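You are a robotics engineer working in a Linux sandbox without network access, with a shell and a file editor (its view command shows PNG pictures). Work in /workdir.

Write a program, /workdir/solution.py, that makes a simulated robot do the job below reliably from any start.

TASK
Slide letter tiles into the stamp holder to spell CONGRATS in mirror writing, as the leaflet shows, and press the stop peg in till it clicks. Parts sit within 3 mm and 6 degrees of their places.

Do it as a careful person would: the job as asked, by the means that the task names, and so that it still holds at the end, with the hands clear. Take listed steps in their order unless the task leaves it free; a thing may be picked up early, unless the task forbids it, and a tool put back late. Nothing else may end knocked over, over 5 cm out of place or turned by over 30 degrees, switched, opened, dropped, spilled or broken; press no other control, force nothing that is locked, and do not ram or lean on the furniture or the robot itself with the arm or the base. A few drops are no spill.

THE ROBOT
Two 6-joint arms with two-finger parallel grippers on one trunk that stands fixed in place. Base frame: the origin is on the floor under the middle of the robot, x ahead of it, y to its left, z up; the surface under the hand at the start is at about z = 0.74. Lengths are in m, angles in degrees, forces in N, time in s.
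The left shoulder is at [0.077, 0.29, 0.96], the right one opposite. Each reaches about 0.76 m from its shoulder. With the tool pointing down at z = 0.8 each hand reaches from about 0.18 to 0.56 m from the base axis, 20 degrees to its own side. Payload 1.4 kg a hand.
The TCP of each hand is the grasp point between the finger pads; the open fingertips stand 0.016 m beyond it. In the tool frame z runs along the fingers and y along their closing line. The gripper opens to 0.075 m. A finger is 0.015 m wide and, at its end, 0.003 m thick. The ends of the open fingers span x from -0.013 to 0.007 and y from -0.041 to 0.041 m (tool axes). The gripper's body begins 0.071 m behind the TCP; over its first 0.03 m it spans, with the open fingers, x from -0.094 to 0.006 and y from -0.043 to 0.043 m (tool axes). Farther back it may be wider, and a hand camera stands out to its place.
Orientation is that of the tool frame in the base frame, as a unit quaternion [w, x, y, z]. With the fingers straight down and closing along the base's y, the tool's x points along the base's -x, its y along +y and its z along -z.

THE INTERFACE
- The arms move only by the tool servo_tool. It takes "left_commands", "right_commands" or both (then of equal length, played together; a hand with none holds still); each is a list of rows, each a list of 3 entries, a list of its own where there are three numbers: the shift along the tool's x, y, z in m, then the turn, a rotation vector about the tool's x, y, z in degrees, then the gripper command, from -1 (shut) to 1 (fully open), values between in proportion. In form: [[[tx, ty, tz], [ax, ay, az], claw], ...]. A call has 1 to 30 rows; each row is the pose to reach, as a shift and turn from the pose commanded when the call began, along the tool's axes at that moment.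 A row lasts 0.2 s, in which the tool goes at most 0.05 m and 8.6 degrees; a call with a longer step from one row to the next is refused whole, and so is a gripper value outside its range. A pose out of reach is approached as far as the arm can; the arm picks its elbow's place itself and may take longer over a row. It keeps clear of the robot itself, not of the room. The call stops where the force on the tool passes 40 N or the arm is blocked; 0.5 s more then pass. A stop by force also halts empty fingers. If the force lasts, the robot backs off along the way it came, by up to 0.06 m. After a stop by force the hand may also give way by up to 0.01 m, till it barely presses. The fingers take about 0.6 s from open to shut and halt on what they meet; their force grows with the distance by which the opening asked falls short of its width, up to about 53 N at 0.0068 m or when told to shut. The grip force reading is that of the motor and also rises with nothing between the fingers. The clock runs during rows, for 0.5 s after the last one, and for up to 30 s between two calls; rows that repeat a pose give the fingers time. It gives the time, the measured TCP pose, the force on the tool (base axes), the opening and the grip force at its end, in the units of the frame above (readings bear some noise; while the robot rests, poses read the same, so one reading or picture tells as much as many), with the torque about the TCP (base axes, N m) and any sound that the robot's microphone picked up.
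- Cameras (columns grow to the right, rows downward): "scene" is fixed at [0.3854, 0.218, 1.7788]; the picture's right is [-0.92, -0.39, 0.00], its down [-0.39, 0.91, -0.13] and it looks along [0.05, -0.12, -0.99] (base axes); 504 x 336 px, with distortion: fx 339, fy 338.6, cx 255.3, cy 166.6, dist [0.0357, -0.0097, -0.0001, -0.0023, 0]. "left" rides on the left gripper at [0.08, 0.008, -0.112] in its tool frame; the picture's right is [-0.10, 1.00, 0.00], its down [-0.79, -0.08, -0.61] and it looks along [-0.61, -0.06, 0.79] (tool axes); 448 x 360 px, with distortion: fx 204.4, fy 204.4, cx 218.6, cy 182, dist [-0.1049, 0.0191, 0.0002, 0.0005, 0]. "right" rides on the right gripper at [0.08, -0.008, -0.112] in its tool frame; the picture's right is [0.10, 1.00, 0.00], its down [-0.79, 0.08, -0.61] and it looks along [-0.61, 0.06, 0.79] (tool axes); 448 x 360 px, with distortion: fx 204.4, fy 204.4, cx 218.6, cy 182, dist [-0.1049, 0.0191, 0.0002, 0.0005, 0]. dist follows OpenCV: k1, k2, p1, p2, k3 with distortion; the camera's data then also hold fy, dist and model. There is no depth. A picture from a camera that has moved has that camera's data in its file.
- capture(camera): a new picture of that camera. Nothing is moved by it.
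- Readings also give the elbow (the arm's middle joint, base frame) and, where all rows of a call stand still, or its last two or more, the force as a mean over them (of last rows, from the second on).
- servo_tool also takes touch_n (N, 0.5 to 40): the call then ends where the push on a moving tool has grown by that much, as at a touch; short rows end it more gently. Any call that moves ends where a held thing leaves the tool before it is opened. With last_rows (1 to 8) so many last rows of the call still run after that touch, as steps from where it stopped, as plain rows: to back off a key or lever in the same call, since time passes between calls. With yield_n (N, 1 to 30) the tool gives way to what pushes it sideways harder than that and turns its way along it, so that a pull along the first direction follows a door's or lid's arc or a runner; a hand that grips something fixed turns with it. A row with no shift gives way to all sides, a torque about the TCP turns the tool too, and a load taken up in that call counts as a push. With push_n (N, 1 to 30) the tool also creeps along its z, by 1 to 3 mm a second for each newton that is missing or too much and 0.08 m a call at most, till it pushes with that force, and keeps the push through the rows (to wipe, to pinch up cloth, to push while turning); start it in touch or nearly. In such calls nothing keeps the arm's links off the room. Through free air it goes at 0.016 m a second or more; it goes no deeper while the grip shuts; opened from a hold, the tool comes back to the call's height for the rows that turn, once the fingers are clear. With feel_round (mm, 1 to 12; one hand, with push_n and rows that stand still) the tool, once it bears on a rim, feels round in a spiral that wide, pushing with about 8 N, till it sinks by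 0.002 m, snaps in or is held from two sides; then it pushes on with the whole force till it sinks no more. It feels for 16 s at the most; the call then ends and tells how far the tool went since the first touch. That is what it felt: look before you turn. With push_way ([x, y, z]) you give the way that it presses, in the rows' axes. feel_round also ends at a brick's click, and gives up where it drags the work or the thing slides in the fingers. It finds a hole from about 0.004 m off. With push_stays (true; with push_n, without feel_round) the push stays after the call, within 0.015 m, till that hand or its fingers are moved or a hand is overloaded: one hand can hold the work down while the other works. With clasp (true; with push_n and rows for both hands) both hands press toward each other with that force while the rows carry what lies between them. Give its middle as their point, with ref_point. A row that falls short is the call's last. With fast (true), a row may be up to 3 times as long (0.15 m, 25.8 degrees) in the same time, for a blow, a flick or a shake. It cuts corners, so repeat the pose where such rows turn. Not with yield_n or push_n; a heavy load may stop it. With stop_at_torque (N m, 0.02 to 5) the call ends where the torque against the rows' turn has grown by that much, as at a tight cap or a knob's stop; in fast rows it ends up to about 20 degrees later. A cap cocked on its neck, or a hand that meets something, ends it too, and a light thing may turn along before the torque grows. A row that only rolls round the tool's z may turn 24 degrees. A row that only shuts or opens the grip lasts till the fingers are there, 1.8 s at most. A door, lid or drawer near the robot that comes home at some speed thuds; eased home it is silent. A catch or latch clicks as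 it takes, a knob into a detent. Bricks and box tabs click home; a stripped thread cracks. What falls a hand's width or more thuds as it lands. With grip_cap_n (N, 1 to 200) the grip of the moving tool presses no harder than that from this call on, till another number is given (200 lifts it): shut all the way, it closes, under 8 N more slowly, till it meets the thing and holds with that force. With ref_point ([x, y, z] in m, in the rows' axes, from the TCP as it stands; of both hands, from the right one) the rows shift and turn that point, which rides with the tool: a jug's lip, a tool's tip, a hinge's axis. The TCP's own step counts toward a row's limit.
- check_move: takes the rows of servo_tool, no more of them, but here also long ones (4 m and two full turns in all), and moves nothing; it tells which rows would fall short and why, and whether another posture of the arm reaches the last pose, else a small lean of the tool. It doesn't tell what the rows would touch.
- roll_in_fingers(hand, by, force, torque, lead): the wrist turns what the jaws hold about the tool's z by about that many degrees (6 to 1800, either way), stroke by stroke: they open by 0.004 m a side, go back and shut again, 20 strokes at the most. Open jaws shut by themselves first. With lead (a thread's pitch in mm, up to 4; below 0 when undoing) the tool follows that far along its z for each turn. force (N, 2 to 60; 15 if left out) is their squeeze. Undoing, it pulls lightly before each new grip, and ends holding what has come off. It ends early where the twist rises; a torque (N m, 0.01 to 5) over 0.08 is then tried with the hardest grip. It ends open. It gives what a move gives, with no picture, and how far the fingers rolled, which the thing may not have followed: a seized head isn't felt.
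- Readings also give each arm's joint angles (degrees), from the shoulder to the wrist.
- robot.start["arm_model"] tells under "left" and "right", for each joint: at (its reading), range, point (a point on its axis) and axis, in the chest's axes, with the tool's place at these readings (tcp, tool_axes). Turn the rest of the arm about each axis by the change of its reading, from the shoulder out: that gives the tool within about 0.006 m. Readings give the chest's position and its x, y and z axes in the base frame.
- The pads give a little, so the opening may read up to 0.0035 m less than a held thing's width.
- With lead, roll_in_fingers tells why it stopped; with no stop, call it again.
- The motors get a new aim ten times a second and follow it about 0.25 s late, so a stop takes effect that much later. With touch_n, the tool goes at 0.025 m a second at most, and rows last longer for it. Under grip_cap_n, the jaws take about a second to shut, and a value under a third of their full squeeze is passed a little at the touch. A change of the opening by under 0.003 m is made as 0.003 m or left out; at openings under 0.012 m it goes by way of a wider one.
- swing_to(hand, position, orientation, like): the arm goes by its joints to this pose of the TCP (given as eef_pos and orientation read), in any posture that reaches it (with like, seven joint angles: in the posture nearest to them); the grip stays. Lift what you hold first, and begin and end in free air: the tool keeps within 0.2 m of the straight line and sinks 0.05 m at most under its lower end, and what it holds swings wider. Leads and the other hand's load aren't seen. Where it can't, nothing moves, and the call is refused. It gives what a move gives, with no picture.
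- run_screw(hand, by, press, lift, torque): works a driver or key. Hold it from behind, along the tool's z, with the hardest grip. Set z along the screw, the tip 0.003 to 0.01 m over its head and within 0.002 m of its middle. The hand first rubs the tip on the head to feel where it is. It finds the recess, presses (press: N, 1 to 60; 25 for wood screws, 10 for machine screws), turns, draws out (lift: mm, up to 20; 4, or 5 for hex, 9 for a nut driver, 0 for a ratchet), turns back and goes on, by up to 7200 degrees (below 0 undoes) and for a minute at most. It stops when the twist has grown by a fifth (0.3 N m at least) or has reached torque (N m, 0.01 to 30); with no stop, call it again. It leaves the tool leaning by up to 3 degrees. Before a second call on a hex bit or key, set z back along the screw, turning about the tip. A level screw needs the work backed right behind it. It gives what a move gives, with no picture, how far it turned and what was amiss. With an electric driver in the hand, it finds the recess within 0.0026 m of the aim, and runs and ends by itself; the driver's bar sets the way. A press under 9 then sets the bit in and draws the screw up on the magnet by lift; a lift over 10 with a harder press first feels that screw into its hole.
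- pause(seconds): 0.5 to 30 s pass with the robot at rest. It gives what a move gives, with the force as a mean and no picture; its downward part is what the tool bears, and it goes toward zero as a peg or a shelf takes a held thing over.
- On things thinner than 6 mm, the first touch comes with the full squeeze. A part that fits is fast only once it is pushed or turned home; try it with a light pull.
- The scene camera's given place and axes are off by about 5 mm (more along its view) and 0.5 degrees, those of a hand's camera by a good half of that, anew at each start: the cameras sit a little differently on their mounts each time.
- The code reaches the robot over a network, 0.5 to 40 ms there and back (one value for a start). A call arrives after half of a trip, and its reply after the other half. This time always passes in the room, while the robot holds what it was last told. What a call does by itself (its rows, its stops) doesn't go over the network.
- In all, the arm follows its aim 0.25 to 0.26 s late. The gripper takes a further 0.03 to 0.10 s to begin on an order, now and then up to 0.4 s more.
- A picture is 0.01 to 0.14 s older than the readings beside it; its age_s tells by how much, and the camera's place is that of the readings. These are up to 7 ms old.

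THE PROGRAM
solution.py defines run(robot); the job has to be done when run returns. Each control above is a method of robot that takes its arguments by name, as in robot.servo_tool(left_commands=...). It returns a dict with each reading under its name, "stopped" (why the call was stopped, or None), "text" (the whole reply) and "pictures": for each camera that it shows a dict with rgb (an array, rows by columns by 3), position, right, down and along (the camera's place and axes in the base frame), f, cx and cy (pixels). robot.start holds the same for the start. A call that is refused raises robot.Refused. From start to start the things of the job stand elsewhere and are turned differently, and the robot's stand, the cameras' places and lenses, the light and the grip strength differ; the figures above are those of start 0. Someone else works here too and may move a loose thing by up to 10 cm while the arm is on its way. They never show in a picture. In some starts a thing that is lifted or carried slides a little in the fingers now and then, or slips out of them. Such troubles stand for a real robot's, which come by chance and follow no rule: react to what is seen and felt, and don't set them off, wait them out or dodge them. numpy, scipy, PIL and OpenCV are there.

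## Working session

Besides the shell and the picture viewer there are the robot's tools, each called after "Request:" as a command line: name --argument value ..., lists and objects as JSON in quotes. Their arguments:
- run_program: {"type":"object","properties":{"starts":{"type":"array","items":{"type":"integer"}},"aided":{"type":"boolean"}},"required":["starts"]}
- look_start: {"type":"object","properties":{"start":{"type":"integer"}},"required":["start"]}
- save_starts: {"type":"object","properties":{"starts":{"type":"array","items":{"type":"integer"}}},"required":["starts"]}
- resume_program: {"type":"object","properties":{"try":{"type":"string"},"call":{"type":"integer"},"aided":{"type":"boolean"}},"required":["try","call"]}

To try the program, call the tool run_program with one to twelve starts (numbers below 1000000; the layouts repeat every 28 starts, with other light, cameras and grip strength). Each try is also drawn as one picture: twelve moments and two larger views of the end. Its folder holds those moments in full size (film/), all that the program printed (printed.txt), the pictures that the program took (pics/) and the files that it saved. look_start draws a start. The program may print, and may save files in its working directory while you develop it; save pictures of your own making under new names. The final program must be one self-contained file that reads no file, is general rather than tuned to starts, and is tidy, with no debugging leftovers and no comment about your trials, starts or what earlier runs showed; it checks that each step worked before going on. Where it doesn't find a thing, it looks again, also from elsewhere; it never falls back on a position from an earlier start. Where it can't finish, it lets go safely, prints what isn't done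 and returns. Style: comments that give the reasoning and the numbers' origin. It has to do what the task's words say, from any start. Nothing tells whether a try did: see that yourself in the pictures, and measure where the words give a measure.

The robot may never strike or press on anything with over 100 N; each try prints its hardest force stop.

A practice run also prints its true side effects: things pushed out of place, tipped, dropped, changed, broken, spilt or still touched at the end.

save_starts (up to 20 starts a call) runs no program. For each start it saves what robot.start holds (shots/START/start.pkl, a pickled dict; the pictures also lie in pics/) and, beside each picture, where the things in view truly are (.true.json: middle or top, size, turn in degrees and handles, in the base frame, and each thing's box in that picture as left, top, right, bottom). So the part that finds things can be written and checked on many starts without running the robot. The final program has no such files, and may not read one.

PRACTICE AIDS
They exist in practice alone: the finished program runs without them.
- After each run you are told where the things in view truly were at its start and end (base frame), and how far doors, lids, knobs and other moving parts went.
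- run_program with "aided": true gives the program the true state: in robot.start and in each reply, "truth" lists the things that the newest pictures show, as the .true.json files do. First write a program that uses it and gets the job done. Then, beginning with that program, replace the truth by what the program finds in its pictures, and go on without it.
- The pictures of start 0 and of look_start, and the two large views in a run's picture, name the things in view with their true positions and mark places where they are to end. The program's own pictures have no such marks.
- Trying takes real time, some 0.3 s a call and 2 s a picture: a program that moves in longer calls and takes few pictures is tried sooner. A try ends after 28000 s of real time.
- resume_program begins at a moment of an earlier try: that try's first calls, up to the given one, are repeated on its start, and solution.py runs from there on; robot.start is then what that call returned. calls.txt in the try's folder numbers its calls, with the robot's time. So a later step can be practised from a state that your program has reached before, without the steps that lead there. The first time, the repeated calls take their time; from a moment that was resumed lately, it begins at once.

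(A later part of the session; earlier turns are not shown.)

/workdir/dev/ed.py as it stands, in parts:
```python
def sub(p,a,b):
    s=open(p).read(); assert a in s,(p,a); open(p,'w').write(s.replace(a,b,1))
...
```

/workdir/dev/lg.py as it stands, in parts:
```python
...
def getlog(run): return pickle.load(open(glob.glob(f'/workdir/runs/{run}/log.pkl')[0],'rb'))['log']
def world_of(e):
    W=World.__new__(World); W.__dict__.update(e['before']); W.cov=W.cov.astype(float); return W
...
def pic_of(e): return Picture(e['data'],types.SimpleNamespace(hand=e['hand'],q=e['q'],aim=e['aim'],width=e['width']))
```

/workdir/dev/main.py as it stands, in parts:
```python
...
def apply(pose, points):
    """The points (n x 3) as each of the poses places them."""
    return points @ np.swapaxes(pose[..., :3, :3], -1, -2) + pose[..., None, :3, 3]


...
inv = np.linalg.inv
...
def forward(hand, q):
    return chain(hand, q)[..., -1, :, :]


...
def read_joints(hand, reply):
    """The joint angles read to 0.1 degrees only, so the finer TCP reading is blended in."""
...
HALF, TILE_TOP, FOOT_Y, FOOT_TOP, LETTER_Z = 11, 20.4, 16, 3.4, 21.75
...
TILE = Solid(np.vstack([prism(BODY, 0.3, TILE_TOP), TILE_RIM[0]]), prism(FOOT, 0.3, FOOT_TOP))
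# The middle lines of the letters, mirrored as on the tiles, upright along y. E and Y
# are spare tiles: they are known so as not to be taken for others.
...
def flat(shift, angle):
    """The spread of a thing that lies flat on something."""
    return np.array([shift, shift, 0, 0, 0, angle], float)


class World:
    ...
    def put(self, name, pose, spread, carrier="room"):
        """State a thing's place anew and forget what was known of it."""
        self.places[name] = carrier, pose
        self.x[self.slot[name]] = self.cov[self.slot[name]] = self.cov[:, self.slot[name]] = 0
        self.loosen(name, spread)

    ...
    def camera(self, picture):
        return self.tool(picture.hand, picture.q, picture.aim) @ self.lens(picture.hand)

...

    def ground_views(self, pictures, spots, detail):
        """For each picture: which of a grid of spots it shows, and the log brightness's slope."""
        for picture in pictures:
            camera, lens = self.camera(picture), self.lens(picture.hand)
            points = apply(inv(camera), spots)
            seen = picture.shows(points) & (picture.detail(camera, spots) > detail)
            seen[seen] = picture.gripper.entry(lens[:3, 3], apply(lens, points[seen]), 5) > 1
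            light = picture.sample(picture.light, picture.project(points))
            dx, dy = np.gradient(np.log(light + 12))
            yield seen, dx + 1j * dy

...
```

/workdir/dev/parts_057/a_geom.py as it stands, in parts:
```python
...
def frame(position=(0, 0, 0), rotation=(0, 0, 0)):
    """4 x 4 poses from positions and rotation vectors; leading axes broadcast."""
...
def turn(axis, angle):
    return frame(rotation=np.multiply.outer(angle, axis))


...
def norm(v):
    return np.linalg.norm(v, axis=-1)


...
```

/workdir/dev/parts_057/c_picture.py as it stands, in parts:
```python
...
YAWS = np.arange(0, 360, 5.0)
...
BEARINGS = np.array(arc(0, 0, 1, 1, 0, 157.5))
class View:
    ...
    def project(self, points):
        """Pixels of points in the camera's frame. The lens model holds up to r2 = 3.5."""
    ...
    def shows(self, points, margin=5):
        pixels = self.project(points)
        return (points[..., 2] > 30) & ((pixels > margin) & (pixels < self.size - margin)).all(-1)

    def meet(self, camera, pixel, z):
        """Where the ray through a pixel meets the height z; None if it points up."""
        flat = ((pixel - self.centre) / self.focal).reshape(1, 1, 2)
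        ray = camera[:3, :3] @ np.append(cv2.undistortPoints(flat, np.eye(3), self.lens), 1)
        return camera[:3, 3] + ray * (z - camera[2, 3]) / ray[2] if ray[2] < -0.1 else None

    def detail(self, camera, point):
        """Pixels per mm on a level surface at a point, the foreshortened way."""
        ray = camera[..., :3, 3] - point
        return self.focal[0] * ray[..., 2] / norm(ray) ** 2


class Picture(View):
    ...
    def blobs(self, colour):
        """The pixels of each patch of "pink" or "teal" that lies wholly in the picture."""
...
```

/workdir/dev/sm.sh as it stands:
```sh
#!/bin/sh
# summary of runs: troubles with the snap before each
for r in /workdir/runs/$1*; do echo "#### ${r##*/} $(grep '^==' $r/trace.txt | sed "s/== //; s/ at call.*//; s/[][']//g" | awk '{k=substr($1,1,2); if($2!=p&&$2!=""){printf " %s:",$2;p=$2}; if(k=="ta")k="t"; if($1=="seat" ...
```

Request:
run_program --starts '[371,382,380,370,367,372,366,373,364,375,388,391]'

```text
start 371: the program ran to its end; ended at 1474 s after 691 calls; force stops 0; side effects: none; picture: runs/063_start371/film.png
truly, at the start (base frame, m): stamp holder middle [0.627, 0.096, 0.751], turned -31.0 degrees; letter s tile middle [0.464, -0.039, 0.752], turned -97.0 degrees; letter t tile middle [0.271, -0.117, 0.752], turned -110.0 degrees; letter a tile middle [0.533, -0.014, 0.752], turned -72.0 degrees; letter r tile middle [0.227, -0.025, 0.752], turned 124.0 degrees; letter g tile middle [0.395, 0.113, 0.752], turned -82.0 degrees; letter n tile middle [0.382, -0.114, 0.752], turned -140.0 degrees; letter o tile middle [0.39, -0.213, 0.752], turned 130.0 degrees; letter c tile middle [0.283, -0.054, 0.752], turned -84.0 degrees; teal stop peg middle [0.278,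 -0.275, 0.761], turned 145.0 degrees; letter y tile middle [0.332, -0.24, 0.752], turned -119.0 degrees; peg block middle [0.278, -0.275, 0.747], turned -125.0 degrees; letter e tile middle [0.516, 0.042, 0.752], turned -144.0 degrees; stamp leaflet middle [0.678, -0.24, 0.873], turned -143.0 degrees
truly, at the end (base frame, m): stamp holder middle [0.522, 0.106, 0.751], turned -31.0 degrees; letter s tile middle [0.445, 0.152, 0.766], turned -31.0 degrees; letter t tile middle [0.464, 0.141, 0.766], turned -31.0 degrees; letter a tile middle [0.482, 0.13, 0.766], turned -31.0 degrees; letter r tile middle [0.436, -0.078, 0.753], turned 33.0 degrees; letter g tile middle [0.395, 0.113, 0.752], turned -82.0 degrees; letter n tile middle [0.382, -0.114, 0.752], turned -140.0 degrees; letter o tile middle [0.39, -0.213, 0.752], turned 130.0 degrees; letter c tile middle [0.283, -0.054, 0.752], turned -84.0 degrees; teal stop peg middle [0.278, -0.275, 0.761], turned 145.0 degrees; peg block middle [0.278, -0.275, 0.747], turned -125.0 degrees; letter y tile middle [0.332, -0.24, 0.752], turned -119.0 degrees
stopped in row 27 (right hand): the held thing left the tool; the commanded pose is now the measured one
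R was not found
R was not found
R was not found
R was not found
R was not found
R was not found
R was not found
Not put in: R, G, N, O, C, peg

start 382: the program ran to its end; ended at 1302 s after 743 calls; force stops 0; side effects: none; picture: runs/063_start382/film.png
truly, at the start (base frame, m): stamp holder middle [0.41, 0.071, 0.751], turned -121.0 degrees; letter s tile middle [0.66, 0.102, 0.752], turned -164.0 degrees; letter t tile middle [0.355, -0.107, 0.752], turned 30.0 degrees; letter a tile middle [0.477, -0.084, 0.752], turned -100.0 degrees; letter r tile middle [0.601, -0.05, 0.752], turned 24.0 degrees; letter g tile middle [0.178, -0.203, 0.752], turned 159.0 degrees; letter n tile middle [0.407, -0.059, 0.752], turned 130.0 degrees; letter o tile middle [0.606, 0.266, 0.752], turned -91.0 degrees; letter c tile middle [0.708, 0.134, 0.752], turned 42.0 degrees; teal stop peg middle [0.229, -0.16, 0.761], turned 112.0 degrees; letter y tile middle [0.403, -0.17, 0.752], turned -119.0 degrees; peg block middle [0.229, -0.16, 0.747], turned -158.0 degrees; red velvet bar middle [0.187, -0.364, 0.753], turned -126.0 degrees; letter e tile middle [0.587, 0.113, 0.752], turned -144.0 degrees; stamp leaflet middle [0.757, -0.17, 0.873], turned -136.0 degrees
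truly, at the end (base frame, m): stamp holder middle [0.41, 0.072, 0.751], turned -121.0 degrees; letter s tile middle [0.455, 0.149, 0.766], turned 59.0 degrees; letter t tile middle [0.445, 0.13, 0.766], turned -121.0 degrees; letter a tile middle [0.434, 0.111, 0.766], turned -121.0 degrees; letter r tile middle [0.423, 0.093, 0.766], turned -121.0 degrees; letter g tile middle [0.411, 0.074, 0.766], turned -121.0 degrees; letter n tile middle [0.4, 0.055, 0.766], turned 59.0 degrees; letter o tile middle [0.389, 0.036, 0.766], turned -121.0 degrees; letter c tile middle [0.378, 0.018, 0.766], turned -121.0 degrees; teal stop peg middle [0.365, -0.003, 0.761], turned -41.0 degrees; red velvet bar middle [0.187, -0.364, 0.753], turned -126.0 degrees; letter y tile middle [0.403, -0.17, 0.752], turned -119.0 degrees; peg block middle [0.228, -0.158, 0.747], turned -158.0 degrees
C did not follow the fingers

start 380: the program ran to its end; ended at 1318 s after 748 calls; force stops 0; side effects: none; picture: runs/063_start380/film.png
truly, at the start (base frame, m): stamp holder middle [0.522, 0.008, 0.751], turned -127.0 degrees; letter s tile middle [0.739, 0.113, 0.752], turned -151.0 degrees; letter t tile middle [0.445, 0.125, 0.752], turned 148.0 degrees; letter a tile middle [0.535, -0.123, 0.752], turned 36.0 degrees; letter r tile middle [0.488, 0.089, 0.752], turned -5.0 degrees; letter g tile middle [0.702, 0.206, 0.752], turned 110.0 degrees; letter n tile middle [0.515, 0.152, 0.752], turned 0.0 degrees; letter o tile middle [0.571, -0.082, 0.752], turned 166.0 degrees; letter c tile middle [0.314, -0.046, 0.752], turned 102.0 degrees; teal stop peg middle [0.371, -0.097, 0.761], turned 109.0 degrees; peg block middle [0.371, -0.097, 0.747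], turned -161.0 degrees; letter y tile middle [0.474, -0.17, 0.752], turned -119.0 degrees; lemon bar middle [0.194, -0.301, 0.753], turned -139.0 degrees; red velvet bar middle [0.258, -0.364, 0.753], turned -126.0 degrees; blondie middle [0.191, -0.424, 0.753], turned -143.0 degrees
truly, at the end (base frame, m): stamp holder middle [0.522, 0.008, 0.751], turned -127.0 degrees; letter s tile middle [0.576, 0.08, 0.766], turned -127.0 degrees; letter t tile middle [0.563, 0.062, 0.766], turned -127.0 degrees; letter a tile middle [0.55, 0.045, 0.766], turned -127.0 degrees; letter r tile middle [0.536, 0.028, 0.766], turned -127.0 degrees; letter g tile middle [0.523, 0.01, 0.766], turned -127.0 degrees; letter n tile middle [0.51, -0.007, 0.766], turned 53.0 degrees; letter o tile middle [0.497, -0.024, 0.766], turned -127.0 degrees; letter c tile middle [0.483, -0.042, 0.766], turned -127.0 degrees; teal stop peg middle [0.469, -0.061, 0.761], turned 161.0 degrees; red velvet bar middle [0.258, -0.364, 0.753], turned -126.0 degrees; lemon bar middle [0.194, -0.301, 0.753], turned -139.0 degrees; blondie middle [0.191, -0.424, 0.753], turned -143.0 degrees; letter y tile middle [0.474, -0.17, 0.752], turned -119.0 degrees; peg block middle [0.371, -0.097, 0.747], turned -161.0 degrees
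S is not where it should be
S stopped short of its place

start 370: the program ran to its end; ended at 1160 s after 667 calls; force stops 0; side effects: none; picture: runs/063_start370/film.png
truly, at the start (base frame, m): stamp holder middle [0.525, 0.024, 0.751], turned 135.0 degrees; letter s tile middle [0.692, 0.139, 0.752], turned -130.0 degrees; letter t tile middle [0.485, 0.192, 0.752], turned -40.0 degrees; letter a tile middle [0.23, -0.117, 0.752], turned 121.0 degrees; letter r tile middle [0.612, 0.052, 0.752], turned 6.0 degrees; letter g tile middle [0.51, -0.157, 0.752], turned 33.0 degrees; letter n tile middle [0.332, 0.015, 0.752], turned -115.0 degrees; letter o tile middle [0.424, 0.168, 0.752], turned -13.0 degrees; letter c tile middle [0.587, 0.203, 0.752], turned -117.0 degrees; teal stop peg middle [0.31, -0.109, 0.761], turned 139.0 degrees; red velvet bar middle [0.223, -0.329, 0.753], turned -126.0 degrees; blondie middle [0.156, -0.389, 0.753], turned -143.0 degrees; lemon bar middle [0.159, -0.265, 0.753], turned -139.0 degrees; pink box left front ear middle [0.086, -0.546, 0.741], turned to -0.0 degrees (shut 90.0, open 0.0); pink box front wall middle [0.01, -0.471, 0.741], turned to -0.0 degrees (shut 90.0, open 0.0); letter e tile middle [0.622, 0.148, 0.752], turned -144.0 degrees
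truly, at the end (base frame, m): stamp holder middle [0.525, 0.024, 0.751], turned 135.0 degrees; letter s tile middle [0.589, -0.04, 0.766], turned -45.0 degrees; letter t tile middle [0.573, -0.025, 0.766], turned 135.0 degrees; letter a tile middle [0.558, -0.009, 0.766], turned 135.0 degrees; letter r tile middle [0.542, 0.006, 0.766], turned 135.0 degrees; letter g tile middle [0.527, 0.021, 0.766], turned 135.0 degrees; letter n tile middle [0.512, 0.037, 0.766], turned -45.0 degrees; letter o tile middle [0.496, 0.052, 0.766], turned -45.0 degrees; letter c tile middle [0.48, 0.067, 0.766], turned 135.0 degrees; teal stop peg middle [0.463, 0.084, 0.761], turned -175.0 degrees; red velvet bar middle [0.223, -0.329, 0.753], turned -126.0 degrees; blondie middle [0.156, -0.389, 0.753], turned -143.0 degrees; lemon bar middle [0.159, -0.265, 0.753], turned -139.0 degrees; peg block middle [0.31, -0.109, 0.747], turned -131.0 degrees; letter y tile middle [0.438, -0.134, 0.752], turned -119.0 degrees
truly, parts that move: pink box left front ear turns from 90 (shut) to 0 (open) degrees: -0 at the start, -0 to -0 on the way, -0 at the end; pink box front wall turns from 90 (shut) to 0 (open) degrees: -0 at the start, -0 to -0 on the way, -0 at the end

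start 367: the program ran to its end; ended at 1035 s after 594 calls; force stops 0; side effects: none; picture: runs/063_start367/film.png
truly, at the start (base frame, m): stamp holder middle [0.473, -0.127, 0.751], turned 51.0 degrees; letter s tile middle [0.69, -0.146, 0.752], turned -156.0 degrees; letter t tile middle [0.373, -0.078, 0.752], turned -6.0 degrees; letter a tile middle [0.541, 0.014, 0.752], turned 24.0 degrees; letter r tile middle [0.423, -0.027, 0.752], turned -123.0 degrees; letter g tile middle [0.312, -0.309, 0.752], turned -59.0 degrees; letter n tile middle [0.524, -0.185, 0.752], turned -173.0 degrees; letter o tile middle [0.585, -0.211, 0.752], turned -53.0 degrees; letter c tile middle [0.458, 0.067, 0.752], turned -22.0 degrees; teal stop peg middle [0.34, -0.226, 0.761], turned 153.0 degrees; peg block middle [0.34, -0.226, 0.747], turned -117.0 degrees; letter y tile middle [0.438, -0.276, 0.752], turned -119.0 degrees; lemon bar middle [0.159, -0.407, 0.753], turned -139.0 degrees; red velvet bar middle [0.223, -0.47, 0.753], turned -126.0 degrees; letter e tile middle [0.622, 0.007, 0.752], turned -144.0 degrees
truly, at the end (base frame, m): stamp holder middle [0.473, -0.127, 0.751], turned 51.0 degrees; letter s tile middle [0.417, -0.197, 0.766], turned -129.0 degrees; letter t tile middle [0.43, -0.18, 0.766], turned 51.0 degrees; letter a tile middle [0.444, -0.163, 0.766], turned 51.0 degrees; letter r tile middle [0.458, -0.146, 0.766], turned 51.0 degrees; letter g tile middle [0.472, -0.129, 0.766], turned 51.0 degrees; letter n tile middle [0.485, -0.112, 0.766], turned -129.0 degrees; letter o tile middle [0.499, -0.095, 0.766], turned 51.0 degrees; letter c tile middle [0.513, -0.078, 0.766], turned 51.0 degrees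; teal stop peg middle [0.528, -0.059, 0.762], turned -111.0 degrees; peg block middle [0.34, -0.227, 0.747], turned -117.0 degrees; red velvet bar middle [0.223, -0.47, 0.753], turned -126.0 degrees; lemon bar middle [0.159, -0.407, 0.753], turned -139.0 degrees; letter y tile middle [0.438, -0.276, 0.752], turned -119.0 degrees; blondie middle [0.156, -0.53, 0.753], turned -143.0 degrees
truly, parts that move: pink box inner wall turns from 90 (shut) to 0 (open) degrees: -0 at the start, -0 to -0 on the way, -0 at the end; pink box wall top turns from 90 (shut) to 0 (open) degrees: -0 at the start, -0 to -0 on the way, -0 at the end; pink box front wall turns from 90 (shut) to 0 (open) degrees: -0 at the start, -0 to -0 on the way, -0 at the end; pink box right front ear turns from 90 (shut) to 0 (open) degrees: -0 at the start, -0 to -0 on the way, -0 at the end

start 372: the program ran to its end; ended at 1090 s after 639 calls; force stops 0; side effects: none; picture: runs/063_start372/film.png
truly, at the start (base frame, m): stamp holder middle [0.431, 0.024, 0.751], turned 159.0 degrees; letter s tile middle [0.572, -0.061, 0.752], turned -135.0 degrees; letter t tile middle [0.344, -0.12, 0.752], turned 137.0 degrees; letter a tile middle [0.409, -0.11, 0.752], turned 58.0 degrees; letter r tile middle [0.492, -0.136, 0.752], turned -55.0 degrees; letter n tile middle [0.249, -0.291, 0.752], turned 56.0 degrees; letter o tile middle [0.608, 0.007, 0.752], turned -119.0 degrees; letter c tile middle [0.606, 0.14, 0.752], turned 45.0 degrees; teal stop peg middle [0.24, -0.086, 0.761], turned 117.0 degrees; letter y tile middle [0.368, -0.205, 0.752], turned -119.0 degrees; peg block middle [0.24, -0.086, 0.747], turned -153.0 degrees; stamp leaflet middle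 [0.608, -0.233, 0.873], turned -133.0 degrees; letter e tile middle [0.552, 0.078, 0.752], turned -144.0 degrees
truly, at the end (base frame, m): stamp holder middle [0.431, 0.024, 0.751], turned 159.0 degrees; letter s tile middle [0.515, -0.008, 0.766], turned 159.0 degrees; letter t tile middle [0.495, -0.001, 0.766], turned 159.0 degrees; letter a tile middle [0.475, 0.007, 0.766], turned 159.0 degrees; letter r tile middle [0.454, 0.015, 0.766], turned 159.0 degrees; letter g tile middle [0.434, 0.023, 0.766], turned 159.0 degrees; letter n tile middle [0.414, 0.031, 0.766], turned -21.0 degrees; letter o tile middle [0.393, 0.039, 0.766], turned 159.0 degrees; letter c tile middle [0.373, 0.046, 0.766], turned 159.0 degrees; teal stop peg middle [0.35, 0.055, 0.761], turned 126.0 degrees; letter y tile middle [0.368, -0.205, 0.752], turned -119.0 degrees; stamp leaflet middle [0.608, -0.233, 0.873], turned -133.0 degrees

start 366: the program ran to its end; ended at 931 s after 566 calls; force stops 0; side effects: none; picture: runs/063_start366/film.png
truly, at the start (base frame, m): stamp holder middle [0.275, 0.116, 0.751], turned -76.0 degrees; letter s tile middle [0.459, 0.249, 0.752], turned -76.0 degrees; letter t tile middle [0.279, -0.111, 0.752], turned -109.0 degrees; letter a tile middle [0.466, -0.021, 0.752], turned -159.0 degrees; letter r tile middle [0.36, 0.133, 0.752], turned -178.0 degrees; letter g tile middle [0.532, -0.143, 0.752], turned 72.0 degrees; letter n tile middle [0.511, 0.183, 0.752], turned -102.0 degrees; letter o tile middle [0.442, 0.321, 0.752], turned -158.0 degrees; letter c tile middle [0.562, 0.151, 0.752], turned -18.0 degrees; teal stop peg middle [0.323, -0.173, 0.761], turned -172.0 degrees; letter e tile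 middle [0.385, 0.245, 0.752], turned -99.0 degrees; peg block middle [0.323, -0.173, 0.747], turned -82.0 degrees; letter y tile middle [0.455, -0.085, 0.752], turned -74.0 degrees; stamp leaflet middle [0.707, 0.171, 0.873], turned -89.0 degrees; lemon bar middle [0.35, -0.375, 0.753], turned -94.0 degrees
truly, at the end (base frame, m): stamp holder middle [0.275, 0.116, 0.751], turned -76.0 degrees; letter s tile middle [0.254, 0.203, 0.766], turned -76.0 degrees; letter t tile middle [0.259, 0.182, 0.766], turned -76.0 degrees; letter a tile middle [0.264, 0.161, 0.766], turned -76.0 degrees; letter r tile middle [0.27, 0.14, 0.766], turned -76.0 degrees; letter g tile middle [0.275, 0.119, 0.766], turned -76.0 degrees; letter n tile middle [0.28, 0.098, 0.766], turned -76.0 degrees; letter o tile middle [0.285, 0.076, 0.766], turned -76.0 degrees; letter c tile middle [0.29, 0.055, 0.766], turned -76.0 degrees; teal stop peg middle [0.296, 0.031, 0.761], turned -113.0 degrees; lemon bar middle [0.35, -0.375, 0.753], turned -94.0 degrees; letter e tile middle [0.385, 0.245, 0.752], turned -99.0 degrees; brownie middle [0.345, -0.465, 0.753], turned -85.0 degrees; red velvet bar middle [0.44, -0.375, 0.753], turned -81.0 degrees; peg block middle [0.323, -0.174, 0.747], turned -82.0 degrees; blondie middle [0.435, -0.465, 0.753], turned -98.0 degrees
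truly, parts that move: pink box inner wall turns from 90 (shut) to 0 (open) degrees: -0 at the start, -0 to -0 on the way, -0 at the end
T is not where it should be

start 373: the program ran to its end; ended at 1240 s after 735 calls; force stops 0; side effects: none; picture: runs/063_start373/film.png
truly, at the start (base frame, m): stamp holder middle [0.438, -0.023, 0.751], turned -139.0 degrees; letter s tile middle [0.585, -0.002, 0.752], turned -122.0 degrees; letter t tile middle [0.308, -0.009, 0.752], turned 112.0 degrees; letter a tile middle [0.62, -0.05, 0.752], turned -20.0 degrees; letter r tile middle [0.388, 0.077, 0.752], turned 64.0 degrees; letter g tile middle [0.463, 0.158, 0.752], turned -164.0 degrees; letter n tile middle [0.658, 0.034, 0.752], turned 167.0 degrees; letter o tile middle [0.349, 0.042, 0.752], turned -176.0 degrees; letter c tile middle [0.547, -0.129, 0.752], turned -139.0 degrees; teal stop peg middle [0.258, -0.185, 0.761], turned 116.0 degrees; peg block middle [0.258, -0.185, 0.747], turned -154.0 degrees; letter y tile middle [0.368, -0.205, 0.752], turned -119.0 degrees; letter e tile middle [0.552, 0.078, 0.752], turned -144.0 degrees; stamp leaflet middle [0.674, -0.252, 0.873], turned -136.0 degrees; blondie middle [0.085, -0.46, 0.753], turned -143.0 degrees
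truly, at the end (base frame, m): stamp holder middle [0.438, -0.023, 0.751], turned -139.0 degrees; letter s tile middle [0.505, 0.037, 0.766], turned -139.0 degrees; letter t tile middle [0.489, 0.022, 0.766], turned -139.0 degrees; letter a tile middle [0.473, 0.008, 0.766], turned -139.0 degrees; letter r tile middle [0.456, -0.007, 0.766], turned -139.0 degrees; letter g tile middle [0.44, -0.021, 0.766], turned -139.0 degrees; letter n tile middle [0.424, -0.035, 0.766], turned 41.0 degrees; letter o tile middle [0.407, -0.05, 0.766], turned -139.0 degrees; letter c tile middle [0.391, -0.064, 0.766], turned -139.0 degrees; teal stop peg middle [0.372, -0.08, 0.761], turned 97.0 degrees; letter y tile middle [0.368, -0.205, 0.752], turned -119.0 degrees; red velvet bar middle [0.152, -0.4, 0.753], turned -126.0 degrees; peg block middle [0.258, -0.185, 0.747], turned -154.0 degrees; blondie middle [0.085, -0.46, 0.753], turned -143.0 degrees
C is not where it should be

start 364: the program ran to its end; ended at 1158 s after 694 calls; force stops 0; side effects: none; picture: runs/063_start364/film.png
truly, at the start (base frame, m): stamp holder middle [0.432, 0.091, 0.751], turned 32.0 degrees; letter s tile middle [0.624, 0.032, 0.752], turned -102.0 degrees; letter t tile middle [0.496, -0.103, 0.752], turned -137.0 degrees; letter a tile middle [0.438, -0.083, 0.752], turned -20.0 degrees; letter r tile middle [0.571, 0.216, 0.752], turned -128.0 degrees; letter g tile middle [0.471, -0.026, 0.752], turned 163.0 degrees; letter n tile middle [0.303, -0.156, 0.752], turned 180.0 degrees; letter o tile middle [0.692, 0.064, 0.752], turned 55.0 degrees; letter c tile middle [0.553, -0.087, 0.752], turned -36.0 degrees; teal stop peg middle [0.283, -0.232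, 0.761], turned 175.0 degrees; letter y tile middle [0.368, -0.205, 0.752], turned -119.0 degrees; peg block middle [0.283, -0.232, 0.747], turned -95.0 degrees; letter e tile middle [0.552, 0.078, 0.752], turned -144.0 degrees; red velvet bar middle [0.152, -0.4, 0.753], turned -126.0 degrees; stamp leaflet middle [0.717, -0.166, 0.873], turned -134.0 degrees
truly, at the end (base frame, m): stamp holder middle [0.431, 0.091, 0.751], turned 32.0 degrees; letter s tile middle [0.355, 0.044, 0.766], turned -148.0 degrees; letter t tile middle [0.374, 0.055, 0.766], turned 32.0 degrees; letter a tile middle [0.392, 0.067, 0.766], turned 32.0 degrees; letter r tile middle [0.411, 0.078, 0.766], turned 32.0 degrees; letter g tile middle [0.429, 0.09, 0.766], turned 32.0 degrees; letter n tile middle [0.448, 0.101, 0.766], turned -148.0 degrees; letter o tile middle [0.466, 0.112, 0.766], turned 32.0 degrees; letter c tile middle [0.485, 0.124, 0.766], turned 32.0 degrees; teal stop peg middle [0.505, 0.137, 0.761], turned -64.0 degrees; peg block middle [0.283, -0.23, 0.747], turned -95.0 degrees; red velvet bar middle [0.152, -0.4, 0.753], turned -126.0 degrees; letter y tile middle [0.368, -0.205, 0.752], turned -119.0 degrees
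truly, parts that move: pink box inner wall turns from 90 (shut) to 0 (open) degrees: -0 at the start, -0 to -0 on the way, -0 at the end

start 375: the program ran to its end; ended at 1037 s after 628 calls; force stops 0; side effects: none; picture: runs/063_start375/film.png
truly, at the start (base frame, m): stamp holder middle [0.465, 0.056, 0.751], turned 44.0 degrees; letter s tile middle [0.715, 0.059, 0.752], turned -139.0 degrees; letter t tile middle [0.339, -0.165, 0.752], turned 14.0 degrees; letter a tile middle [0.354, -0.052, 0.752], turned 102.0 degrees; letter r tile middle [0.509, 0.189, 0.752], turned 120.0 degrees; letter g tile middle [0.565, 0.022, 0.752], turned 103.0 degrees; letter n tile middle [0.489, -0.1, 0.752], turned -140.0 degrees; letter o tile middle [0.531, -0.051, 0.752], turned -86.0 degrees; letter c tile middle [0.435, 0.181, 0.752], turned 132.0 degrees; teal stop peg middle [0.262, -0.08, 0.761], turned 142.0 degrees; peg block middle [0.262, -0.08, 0.747], turned -128.0 degrees; letter y tile middle [0.438, -0.134, 0.752], turned -119.0 degrees; lemon bar middle [0.159, -0.265, 0.753], turned -139.0 degrees; red velvet bar middle [0.223, -0.329, 0.753], turned -126.0 degrees; letter e tile middle [0.622, 0.148, 0.752], turned -144.0 degrees; blondie middle [0.156, -0.389, 0.753], turned -143.0 degrees
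truly, at the end (base frame, m): stamp holder middle [0.465, 0.056, 0.751], turned 44.0 degrees; letter s tile middle [0.4, -0.007, 0.766], turned -136.0 degrees; letter t tile middle [0.416, 0.008, 0.766], turned 44.0 degrees; letter a tile middle [0.431, 0.023, 0.766], turned 44.0 degrees; letter r tile middle [0.447, 0.038, 0.766], turned 44.0 degrees; letter g tile middle [0.463, 0.054, 0.766], turned 44.0 degrees; letter n tile middle [0.478, 0.069, 0.766], turned -136.0 degrees; letter o tile middle [0.494, 0.084, 0.766], turned 44.0 degrees; letter c tile middle [0.51, 0.099, 0.766], turned 44.0 degrees; teal stop peg middle [0.527, 0.116, 0.761], turned -82.0 degrees; red velvet bar middle [0.223, -0.329, 0.753], turned -126.0 degrees; blondie middle [0.156, -0.389, 0.753], turned -143.0 degrees; lemon bar middle [0.159, -0.265, 0.753], turned -139.0 degrees

start 388: the program ran to its end; ended at 1051 s after 605 calls; force stops 0; side effects: none; picture: runs/063_start388/film.png
truly, at the start (base frame, m): stamp holder middle [0.484, 0.058, 0.751], turned -145.0 degrees; letter s tile middle [0.677, 0.167, 0.752], turned -124.0 degrees; letter t tile middle [0.435, 0.142, 0.752], turned -178.0 degrees; letter a tile middle [0.326, 0.051, 0.752], turned -8.0 degrees; letter r tile middle [0.537, 0.229, 0.752], turned 74.0 degrees; letter g tile middle [0.539, -0.035, 0.752], turned 88.0 degrees; letter n tile middle [0.625, 0.045, 0.752], turned -161.0 degrees; letter o tile middle [0.501, -0.079, 0.752], turned -173.0 degrees; letter c tile middle [0.34, -0.02, 0.752], turned 137.0 degrees; teal stop peg middle [0.411, -0.191, 0.761], turned 153.0 degrees; letter y tile middle [0.438, -0.134, 0.752], turned -119.0 degrees; peg block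 middle [0.411, -0.191, 0.747], turned -117.0 degrees; lemon bar middle [0.159, -0.265, 0.753], turned -139.0 degrees; red velvet bar middle [0.223, -0.329, 0.753], turned -126.0 degrees; stamp leaflet middle [0.649, -0.194, 0.873], turned -138.0 degrees; letter e tile middle [0.622, 0.148, 0.752], turned -144.0 degrees
truly, at the end (base frame, m): stamp holder middle [0.484, 0.058, 0.751], turned -145.0 degrees; letter s tile middle [0.557, 0.11, 0.766], turned -145.0 degrees; letter t tile middle [0.54, 0.097, 0.766], turned -145.0 degrees; letter a tile middle [0.522, 0.085, 0.766], turned -145.0 degrees; letter r tile middle [0.504, 0.072, 0.766], turned -145.0 degrees; letter g tile middle [0.486, 0.06, 0.766], turned -145.0 degrees; letter n tile middle [0.468, 0.047, 0.766], turned -145.0 degrees; letter o tile middle [0.45, 0.035, 0.766], turned -145.0 degrees; letter c tile middle [0.433, 0.022, 0.766], turned -145.0 degrees; teal stop peg middle [0.413, 0.008, 0.761], turned 159.0 degrees; red velvet bar middle [0.223, -0.329, 0.753], turned -126.0 degrees; blondie middle [0.156, -0.389, 0.753], turned -143.0 degrees; lemon bar middle [0.159, -0.265, 0.753], turned -139.0 degrees; peg block middle [0.41, -0.192, 0.747], turned -117.0 degrees

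start 391: the program ran to its end; ended at 943 s after 553 calls; force stops 0; side effects: none; picture: runs/063_start391/film.png
truly, at the start (base frame, m): stamp holder middle [0.462, 0.102, 0.751], turned -136.0 degrees; letter s tile middle [0.663, 0.1, 0.752], turned -120.0 degrees; letter t tile middle [0.309, 0.009, 0.752], turned 180.0 degrees; letter a tile middle [0.479, 0.223, 0.752], turned 174.0 degrees; letter r tile middle [0.576, 0.196, 0.752], turned -171.0 degrees; letter g tile middle [0.472, -0.006, 0.752], turned 147.0 degrees; letter n tile middle [0.35, -0.187, 0.752], turned 3.0 degrees; letter o tile middle [0.515, 0.033, 0.752], turned 102.0 degrees; letter c tile middle [0.602, 0.06, 0.752], turned 124.0 degrees; teal stop peg middle [0.384, -0.089, 0.761], turned 126.0 degrees; peg block middle [0.384, -0.089, 0.747], turned -144.0 degrees; letter y tile middle [0.438, -0.134, 0.752], turned -119.0 degrees; lemon bar middle [0.159, -0.265, 0.753], turned -139.0 degrees; red velvet bar middle [0.223, -0.329, 0.753], turned -126.0 degrees; blondie middle [0.156, -0.389, 0.753], turned -143.0 degrees; letter e tile middle [0.622, 0.148, 0.752], turned -144.0 degrees
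truly, at the end (base frame, m): stamp holder middle [0.462, 0.102, 0.751], turned -136.0 degrees; letter s tile middle [0.526, 0.165, 0.766], turned -136.0 degrees; letter t tile middle [0.511, 0.15, 0.766], turned -136.0 degrees; letter a tile middle [0.495, 0.135, 0.766], turned -136.0 degrees; letter r tile middle [0.48, 0.119, 0.766], turned -136.0 degrees; letter g tile middle [0.464, 0.104, 0.766], turned -136.0 degrees; letter n tile middle [0.449, 0.089, 0.766], turned -136.0 degrees; letter o tile middle [0.433, 0.074, 0.766], turned -136.0 degrees; letter c tile middle [0.418, 0.058, 0.766], turned -136.0 degrees; teal stop peg middle [0.401, 0.041, 0.761], turned 125.0 degrees; red velvet bar middle [0.223, -0.329, 0.753], turned -126.0 degrees; blondie middle [0.156, -0.389, 0.753], turned -143.0 degrees; lemon bar middle [0.159, -0.265, 0.753], turned -139.0 degrees
```

```bash
cd /workdir; cp dev/main.py solution.py; sh dev/sm.sh 063 | grep -v "^cpu"
```

```text
#### 063_start364 su, S:t,s,st,t,s,p, T:t,s,st,t,s,p, A:t,s,p, R:t,s,st,t,s,p, G:t,s,st,t,s,p, N:t,s,p, O:t,dr,se,se,t,s,p, C:t,s,p, peg:t,s,pr,
  call 686 servo_tool ['heard: snap']
end {}
#### 063_start366 su, S:t,s,p, T:t,re,se,t,s,p, A:t,s,p, R:t,s,p, G:t,s,st,t,s,p, N:t,s,p, O:t,s,p, C:t,s,p, peg:t,s,pr,
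 120 approach r T w54.2 share 0.00 h -1.00 est [221.6 -49.3 0. 0. 0. -32.2]  << T ?
  call 558 servo_tool ['heard: snap']
end {}
#### 063_start367 su, S:se,t,s,p, T:t,s,p, A:t,s,p, R:t,s,p, G:t,s,p, N:t,s,p, O:t,s,p, C:t,s,p, peg:t,s,pr,
  call 586 servo_tool ['heard: snap']
end {}
#### 063_start370 su, S:se,t,dr,se,t,s,p, T:t,s,p, A:t,s,p, R:t,s,st,t,s,p, G:t,s,p, N:t,s,p, O:t,s,p, C:t,s,p, peg:t,s,pr,
  call 659 servo_tool ['heard: snap']
end {}
#### 063_start371 su,H, S:t,s,p, T:t,s,p, A:t,s,p, R:t,s,st,re,se,re,se,re,se,re,se,re,se,re,se,re,se,re,
  call 318 servo_tool ['stopped in row 27 (right hand): the held thing left the tool; the commanded pose is now the measured one']
 317 take r R w20.8 share 1.00 h -1.00 inhand [-4.7 0.1 25.5]  << stopped in row 27 (right hand): the hel
 363 search r R w0.0  << R was not found
 421 search l R w38.0  << R was not found
 477 search l R w38.0  << R was not found
 526 search r R w0.0  << R was not found
 580 search l R w38.0  << R was not found
 628 search r R w0.0  << R was not found
 683 search r R w0.0  << R was not found
end {}
#### 063_start372 su, S:t,s,p, T:t,s,p, A:t,s,p, R:t,s,p, G:t,dr,se,t,s,p, N:t,s,p, O:t,s,p, C:t,s,p, peg:t,s,pr,
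  call 631 servo_tool ['heard: snap']
end {}
#### 063_start373 su, S:t,s,p, T:t,s,p, A:t,dr,t,s,p, R:t,s,p, G:t,s,p, N:t,s,p, O:t,s,p, C:t,re,se,t,dr,t,s,p, peg:t,s,pr,
 556 approach r C w54.0 share 0.00 h 0.98 est [-11.9 152.3 0. 0. 0. 0.4]  << C ?
  call 727 servo_tool ['heard: snap']
end {}
#### 063_start375 su, S:se,t,dr,se,t,s,p, T:t,s,p, A:t,s,p, R:t,s,p, G:t,s,p, N:t,s,p, O:t,s,p, C:t,s,p, peg:t,s,pr,
  call 620 servo_tool ['heard: snap']
end {}
#### 063_start380 su, S:se,re,t,dr,se,se,se,t,s,p,re,p, T:t,s,p, A:t,s,p, R:t,s,p, G:t,s,st,t,s,p, N:t,s,p, O:t,s,p, C:t,s,p, peg:t,s,pr,
 73 search r S w0.0 share -1.00 h 0.91 est [-218.9 108.4 0. 0. 0. -22.4]  << S ?
 246 slide r S w54.3 share 0.93 h 1.00 est [14.6 0.4 14. 0. 0. 0.6]  << S stopped short
  call 740 servo_tool ['heard: snap']
end {}
#### 063_start382 su, S:se,t,s,p, T:t,s,p, A:t,s,p, R:t,s,st,t,s,p, G:t,dr,se,t,dr,t,s,p, N:t,s,p, O:t,s,p, C:t,dr,re,t,dr,t,s,st,t,s,p, peg:t,s,pr,
  call 331 servo_tool ["left hand out of reach, approached as far as the arm can: row 30 (row 30: the arm would meet the robot's body; short by 0.005 
  call 339 servo_tool ["left hand out of reach, approached as far as the arm can: row 2 (row 2: the arm would meet the robot's body; short by 0.004 m 
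 556 stroke l C w53.8 share 1.00 h -1.00 est [-199.2 219.2 0. 0. 0. 160.4]  << C did not follow the fingers
  call 734 servo_tool ['heard: snap']
end {}
#### 063_start388 su, S:se,t,dr,se,t,dr,se,se,t,s,p, T:t,s,p, A:t,s,p, R:t,s,p, G:t,s,p, N:t,s,p, O:t,s,p, C:t,s,p, peg:t,s,pr,
  call 597 servo_tool ['heard: snap']
end {}
#### 063_start391 su, S:t,s,p, T:t,s,p, A:t,s,p, R:t,s,p, G:t,s,p, N:t,s,p, O:t,s,p, C:t,s,p, peg:t,s,pr,
  call 545 servo_tool ['heard: snap']
end {}
```

```bash
cd /workdir/dev; python - <<'E'
from lg import *
import cv2
L=getlog('063_start371'); ims=[]
for e in L:
    if e['n']==318: print(forward('right',read_joints('right',e['reply']))[:3,3])
    if e['kind']=='snap' and 318<e['n']<370:
        W=world_of(e); P=pic_of(e); cam=W.camera(P); p=apply(inv(cam),np.array([[436,-78,12.]]))
        px=P.project(p)[0]; ok=P.shows(p)[0]; print(e['n'],e['where'],e['hand'],cam[:3,3].round(),px.round(),ok)
        if ok:
            im=cv2.getRectSubPix(e['data']['rgb'][...,::-1].copy(),(90,90),tuple(map(float,px))); im=cv2.resize(cv2.convertScaleAbs(im,alpha=1.3),(270,270),interpolation=cv2.INTER_CUBIC); cv2.putText(im,str(e['n']),(4,16),0,.55,(0,255,255)); ims.append(im)
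cv2.imwrite('/tmp/m.png',np.hstack(ims[:6]))
E
sed -n 22,140p parts/c_picture.py
```

```text
[432.5 -68.5  48.5]
323 recover right [396. -27. 211.] [219. 164.] True
326 search right [ 394. -163.  229.] [256. 103.] True
329 search right [251. -85. 249.] [144. 194.] True
332 search right [ 300. -239.  250.] [219. 282.] True
338 search left [518. 155. 249.] [197. 248.] True
341 search left [313. 205. 267.] [200. 254.] True
346 search right [ 460. -227.  276.] [189. 214.] True
351 search left [374. 274. 249.] [239. 325.] True
357 search right [ 455. -178.  241.] [347.  55.] True
360 search right [ 236. -258.  259.] [329. 253.] True
363 search right [ 364. -221.  279.] [279. 193.] True
368 recover right [ 364. -222.  280.] [279. 193.] True
BEARINGS = np.array(arc(0, 0, 1, 1, 0, 157.5))


class View:
    """A hand camera's lens, and the arm's state, as a picture was taken."""

    def __init__(self, data, arm):
        self.hand, self.q, self.aim = arm.hand, arm.q, arm.aim
        self.gripper = Solid(*gripper(arm.width))
        self.focal = np.array([data["f"], data["fy"]])
        self.centre = np.array([data["cx"], data["cy"]])
        self.lens = np.array(data["dist"], float)
        self.size = np.array(np.shape(data["rgb"])[1::-1])

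    def project(self, points):
        """Pixels of points in the camera's frame. The lens model holds up to r2 = 3.5."""
        xy = points[..., :2] / np.maximum(points[..., 2:], 1)
        r2 = np.minimum((xy * xy).sum(-1, keepdims=True), 3.5)
        k1, k2, p1, p2, k3 = self.lens
        bent = xy * (1 + r2 * (k1 + r2 * (k2 + r2 * k3)))
        bent += 2 * xy.prod(-1, keepdims=True) * (p1, p2) + (r2 + 2 * xy * xy) * (p2, p1)
        return bent * self.focal + self.centre

    def shows(self, points, margin=5):
        pixels = self.project(points)
        return (points[..., 2] > 30) & ((pixels > margin) & (pixels < self.size - margin)).all(-1)

    def meet(self, camera, pixel, z):
        """Where the ray through a pixel meets the height z; None if it points up."""
        flat = ((pixel - self.centre) / self.focal).reshape(1, 1, 2)
        ray = camera[:3, :3] @ np.append(cv2.undistortPoints(flat, np.eye(3), self.lens), 1)
        return camera[:3, 3] + ray * (z - camera[2, 3]) / ray[2] if ray[2] < -0.1 else None

    def detail(self, camera, point):
        """Pixels per mm on a level surface at a point, the foreshortened way."""
        ray = camera[..., :3, 3] - point
        return self.focal[0] * ray[..., 2] / norm(ray) ** 2


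class Picture(View):
    """A view with its pixels."""

    def __init__(self, data, arm):
        super().__init__(data, arm)
        rgb = np.asarray(data["rgb"], np.float32)
        # The brightest unsaturated pixels are the grey table; they give the colour cast.
        bright = rgb.mean(2)
        grey = (bright < 245) & (np.ptp(rgb, axis=2) < 0.3 * bright)
        grey &= bright >= np.percentile(bright[grey], 70) if grey.any() else False
        if grey.any():
            rgb = rgb / np.median(rgb[grey] / bright[grey][:, None], 0)
        self.light = rgb.mean(2)
        self.red, self.blue = rgb[..., 0] - rgb[..., 1], rgb[..., 2] - rgb[..., 1]

    def sample(self, image, pixels):
        return ndimage.map_coordinates(image, [pixels[..., 1], pixels[..., 0]], order=1,
                                       mode="nearest")

    def blobs(self, colour):
        """The pixels of each patch of "pink" or "teal" that lies wholly in the picture."""
        red, blue, light = (cv2.GaussianBlur(c, (0, 0), 0.8)
                            for c in (self.red, self.blue, self.light + 8))
        # Tiles are a third redder than green; wood is so too, but lacks their blue.
        mask = (red > 0.15 * light) & (blue > 0) if colour == "pink" else red < -0.3 * light
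        mask = ndimage.binary_fill_holes(ndimage.binary_closing(mask))
        count, labels, stats, _ = cv2.connectedComponentsWithStats(mask.astype(np.uint8))
        return [np.argwhere(labels == k)[:, ::-1] for k in range(1, count)
                if 30 < stats[k, 4] < 9000 and (stats[k, :2] > 2).all()
                and (stats[k, :2] + stats[k, 2:4] < self.size - 2).all()]

    def misfit(self, camera, blob, solid, poses):
        """How badly a blob's widths in eight directions suit the solid at each pose.

        Size counts less than shape, as it goes with the camera's uncertain height.
        """
        seen = np.ptp(blob @ BEARINGS.T, axis=0) + 3  # the colour test trims 3 px off
        due = np.ptp(self.project(apply(inv(camera) @ poses, solid.corners)) @ BEARINGS.T, axis=-2)
        ratio = np.log(seen / np.maximum(due, 1))
        return np.hypot(ratio.std(-1), ratio.mean(-1) / 3)

    def read_tile(self, camera, blob):
        """A pink blob's letter, pose and score; None unless it reads beyond doubt."""
        middle = self.meet(camera, blob.mean(0), 9)
        if middle is None or self.detail(camera, middle) < 0.28:
            return None
        middle[2] = 0
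        # The outline tells the foot's direction, which an O alone would not.
        misfit = self.misfit(camera, blob, TILE, frame(middle) @ turn(Z, YAWS))
        if misfit.min() > 0.08:
            return None
        grid = np.arange(-13, 14.0)
        spots = middle + np.stack(np.meshgrid(grid, grid, [LETTER_Z], indexing="ij"), -1)
        top = self.sample(self.light, self.project(apply(inv(camera), spots[:, :, 0])))
        windows = np.lib.stride_tricks.sliding_window_view(-top, (21, 21)).reshape(49, -1)[:, DISC]
        match = TEMPLATES @ contrast(windows).T
        score = match - 2.5 * (misfit - misfit.min())[:, None]
        letter, yaw, shift = np.unravel_index(score.argmax(), score.shape)
        lead = score.max() - np.delete(score, letter, 0).max()
        pose = frame(middle + (shift // 7 - 3, shift % 7 - 3, 0), YAWS[yaw] * Z)
        # Drawings on the leaflet and half-hidden tiles seldom score over 0.7.
        sure = score.max() > 0.72 and lead > 0.06
        return (list(GLYPHS)[letter], pose, score.max()) if sure else None

    def read_peg(self, camera, blob):
        """The same for a teal blob. The peg is told from its drawings by the wood round it."""
        middle = self.meet(camera, blob.mean(0), FLOOR + KNOB)
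        if middle is None or self.detail(camera, middle) < 0.28:
            return None
        pose = frame((*middle[:2], FLOOR - PIN))
        ring = self.project(apply(inv(camera) @ pose, level(arc(0, 0, 16, 16), PIN)))
        wood = np.mean(self.sample(self.red - self.blue - 0.25 * self.light, ring) > 0)
        sure = wood > 0.4 and self.misfit(camera, blob, PEG, pose) < 0.12
        return ("peg", pose, wood) if sure else None

    def tint(self, name, pixels):
        """How well the colour at these pixels suits a tile, or the peg; 1 will do.

        Tiles measure 0.3, half of that in glare, and the peg -0.5.
        """
```

View /tmp/m.png

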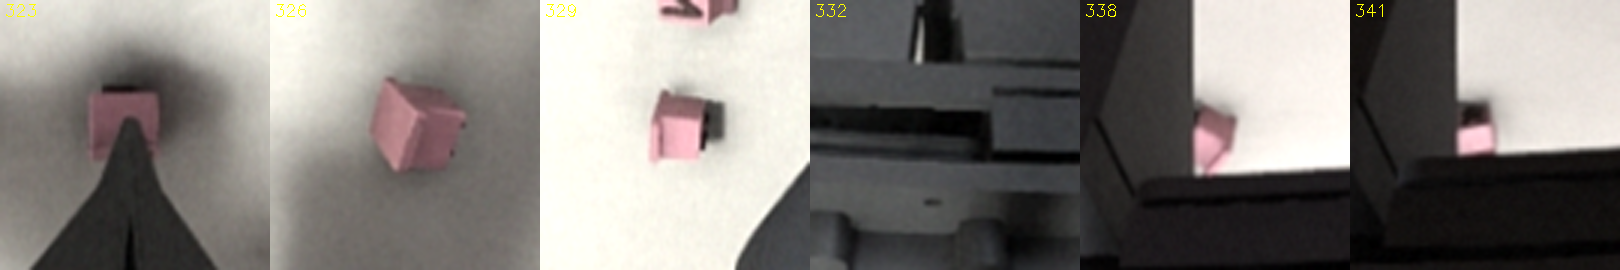

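```bash
cd /workdir/dev; cp -r parts parts_063; sed -n 1,21p parts/c_picture.py | grep -n "YAWS\|STEP"; sed -n 66,76p parts/a_geom.py; python - <<'E'
from ed import *
sub(B,'''# The middle lines of the letters''','''# It stands, or lies on a flat side, or on the edges of its foot and its top.
RESTS = frame(rotation=[(0, 0, 0), (0, 90, 0), (106, 0, 0)]) @ frame(-TILE_TOP / 2 * Z)
RESTS[:, 2, 3] -= apply(RESTS, TILE.corners)[..., 2].min(1)
# The middle lines of the letters''')
sub(C,'''    def read_tile(self''','''    def likeness(self, camera, blob, poses):
        """From 0 to 1, how like a tile's at each pose a blob's outline is, but for shift and size."""
        ways = np.vstack([BEARINGS, -BEARINGS])
        due = (self.project(apply(inv(camera) @ poses, TILE.corners)) @ ways.T).max(-2)
        miss = (blob @ ways.T).max(0) - due
        miss -= miss @ ways @ ways.T / len(BEARINGS)
        size = np.ptp(blob @ ways.T, axis=0).mean()
        return np.exp(-(miss.var(-1) + (miss.mean(-1) / 5) ** 2) / (0.03 * size) ** 2)

    def read_tile(self''')
sub(D,'''    def ground_views(''','''    def find_toppled(self, name, pictures):
        """Take a tile to be the unknown pink thing that looks like one lying on its side."""
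        poses, spots, likes = turn(Z, YAWS)[:, None] @ RESTS, [], []
        known = [self.pose(other) for other in self.places.keys() - {"holder"}]
        for picture in pictures:
            camera = self.camera(picture)
            for blob in picture.blobs("pink"):
                spot = picture.meet(camera, blob.mean(0), HALF)
                if (spot is not None and picture.detail(camera, spot) > 0.4
                        and all(norm(pose[:2, 3] - spot[:2]) > 20 for pose in known)):
                    spots.append(spot * (1, 1, 0))
                    likes.append(picture.likeness(camera, blob, frame(spots[-1]) @ poses))
        self.debug = spots, likes
        if not spots:
            return False
        spots, likes = np.array(spots), np.array(likes)
        same = norm(spots[:, None] - spots) < 12
        votes = np.tensordot(same, likes, 1)
        best, yaw, rest = np.unravel_index(votes.argmax(), votes.shape)
        if not rest or votes.max() < 1:
            return False
        pose = frame(np.average(spots, 0, same[best] * likes[:, yaw, rest])) @ poses[yaw, rest]
        self.put(name, pose, np.diag(flat(4, 8)) @ np.kron(np.eye(2), pose[:3, :3]))
        return True

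    def ground_views(''')
E
cat > t86.py <<'E'
from lg import *
import re
for run,name in (('063_start371','R'),('050_start258','S')):
    L=[e for e in getlog(run) if e['kind']=='snap']; groups=[];cur=[]
    for e in L:
        if e['where']=='search' and e['name']==name: cur.append(e)
        elif cur: groups.append(cur); cur=[]
    for g in groups:
        if len(g)<8: continue
        W=world_of(g[-1]); W.places.pop(name,None); t=time.time(); ok=W.find_toppled(name,[pic_of(e) for e in g])
        s,l=map(np.array,W.debug); out=''
        if len(s):
            v=np.tensordot(norm(s[:,None]-s)<12,l,1); b=np.unravel_index(v.argmax(),v.shape)[0]; vb=v[b]
            out=f'{s[b].round()} n={(norm(s-s[b])<12).sum()} best per class {vb.max(0).round(2)} yaw {YAWS[vb.argmax(0)]} opp {vb[(vb[:,2].argmax()+len(YAWS)//2)%len(YAWS),2]:.2f} others {v[norm(s-s[b])>30].max(initial=0):.2f}'
        print(run,g[0]['n'],ok,out,round(time.time()-t,1))
E
python t86.py; grep -o "letter s tile middle[^;]*" ../runs/050_start258/*.txt | head -3
```

```text
3:YAWS = np.arange(0, 360, 5.0)
16:    gaps = norm(apply(turn(-Z, YAWS), TOP[DISC])[..., None, :2] - pieces(lines, 0.7)[0]).min(-1)
21:STEP = 0.25  # px between the samples across an edge

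def hanging(position, yaw, tilt=0, lean=0):
    """Tool poses with the fingers down and the camera looking towards yaw.

    tilt swings the fingertips towards yaw, about their closing line; lean sideways.
    """
    return frame(position) @ turn(Z, yaw) @ turn(-Y, tilt) @ turn(X, lean) @ turn(Y, 180)


# ----------------------------------------------------------------------- kinematics

063_start371 326 True [432. -76.   0.] n=5 best per class [1.1 0.8 2.6] yaw [ 35.  35. 215.] opp 0.03 others 0.00 0.3
063_start371 374 True [431. -76.   0.] n=3 best per class [0.6 0.2 1.2] yaw [ 40. 220. 215.] opp 0.05 others 0.00 0.3
063_start371 432 True [430. -75.   0.] n=5 best per class [0.2 0.2 1.1] yaw [215. 150. 210.] opp 0.02 others 0.00 0.3
063_start371 489 True [428. -78.   0.] n=4 best per class [0.8 0.5 2.2] yaw [ 30.  30. 210.] opp 0.04 others 0.00 0.3
063_start371 534 True [429. -78.   0.] n=4 best per class [1.1 0.4 1.6] yaw [ 35.  35. 215.] opp 0.06 others 0.00 0.3
063_start371 588 True [432. -77.   0.] n=4 best per class [1.  0.2 1.4] yaw [210. 140. 210.] opp 0.06 others 0.00 0.3
063_start371 637 True [432. -75.   0.] n=3 best per class [0.7 0.4 1.8] yaw [ 40. 115. 210.] opp 0.02 others 0.00 0.3Traceback (most recent call last):
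  File "/workdir/dev/t86.py", line 4, in <module>
    L=[e for e in getlog(run) if e['kind']=='snap']; groups=[];cur=[]
                  ~~~~~~^^^^^
  File "/workdir/dev/lg.py", line 3, in getlog
    def getlog(run): return pickle.load(open(glob.glob(f'/workdir/runs/{run}/log.pkl')[0],'rb'))['log']
                                             ~~~~~~~~~~~~~~~~~~~~~~~~~~~~~~~~~~~~~~~~~^^^
IndexError: list index out of range
```

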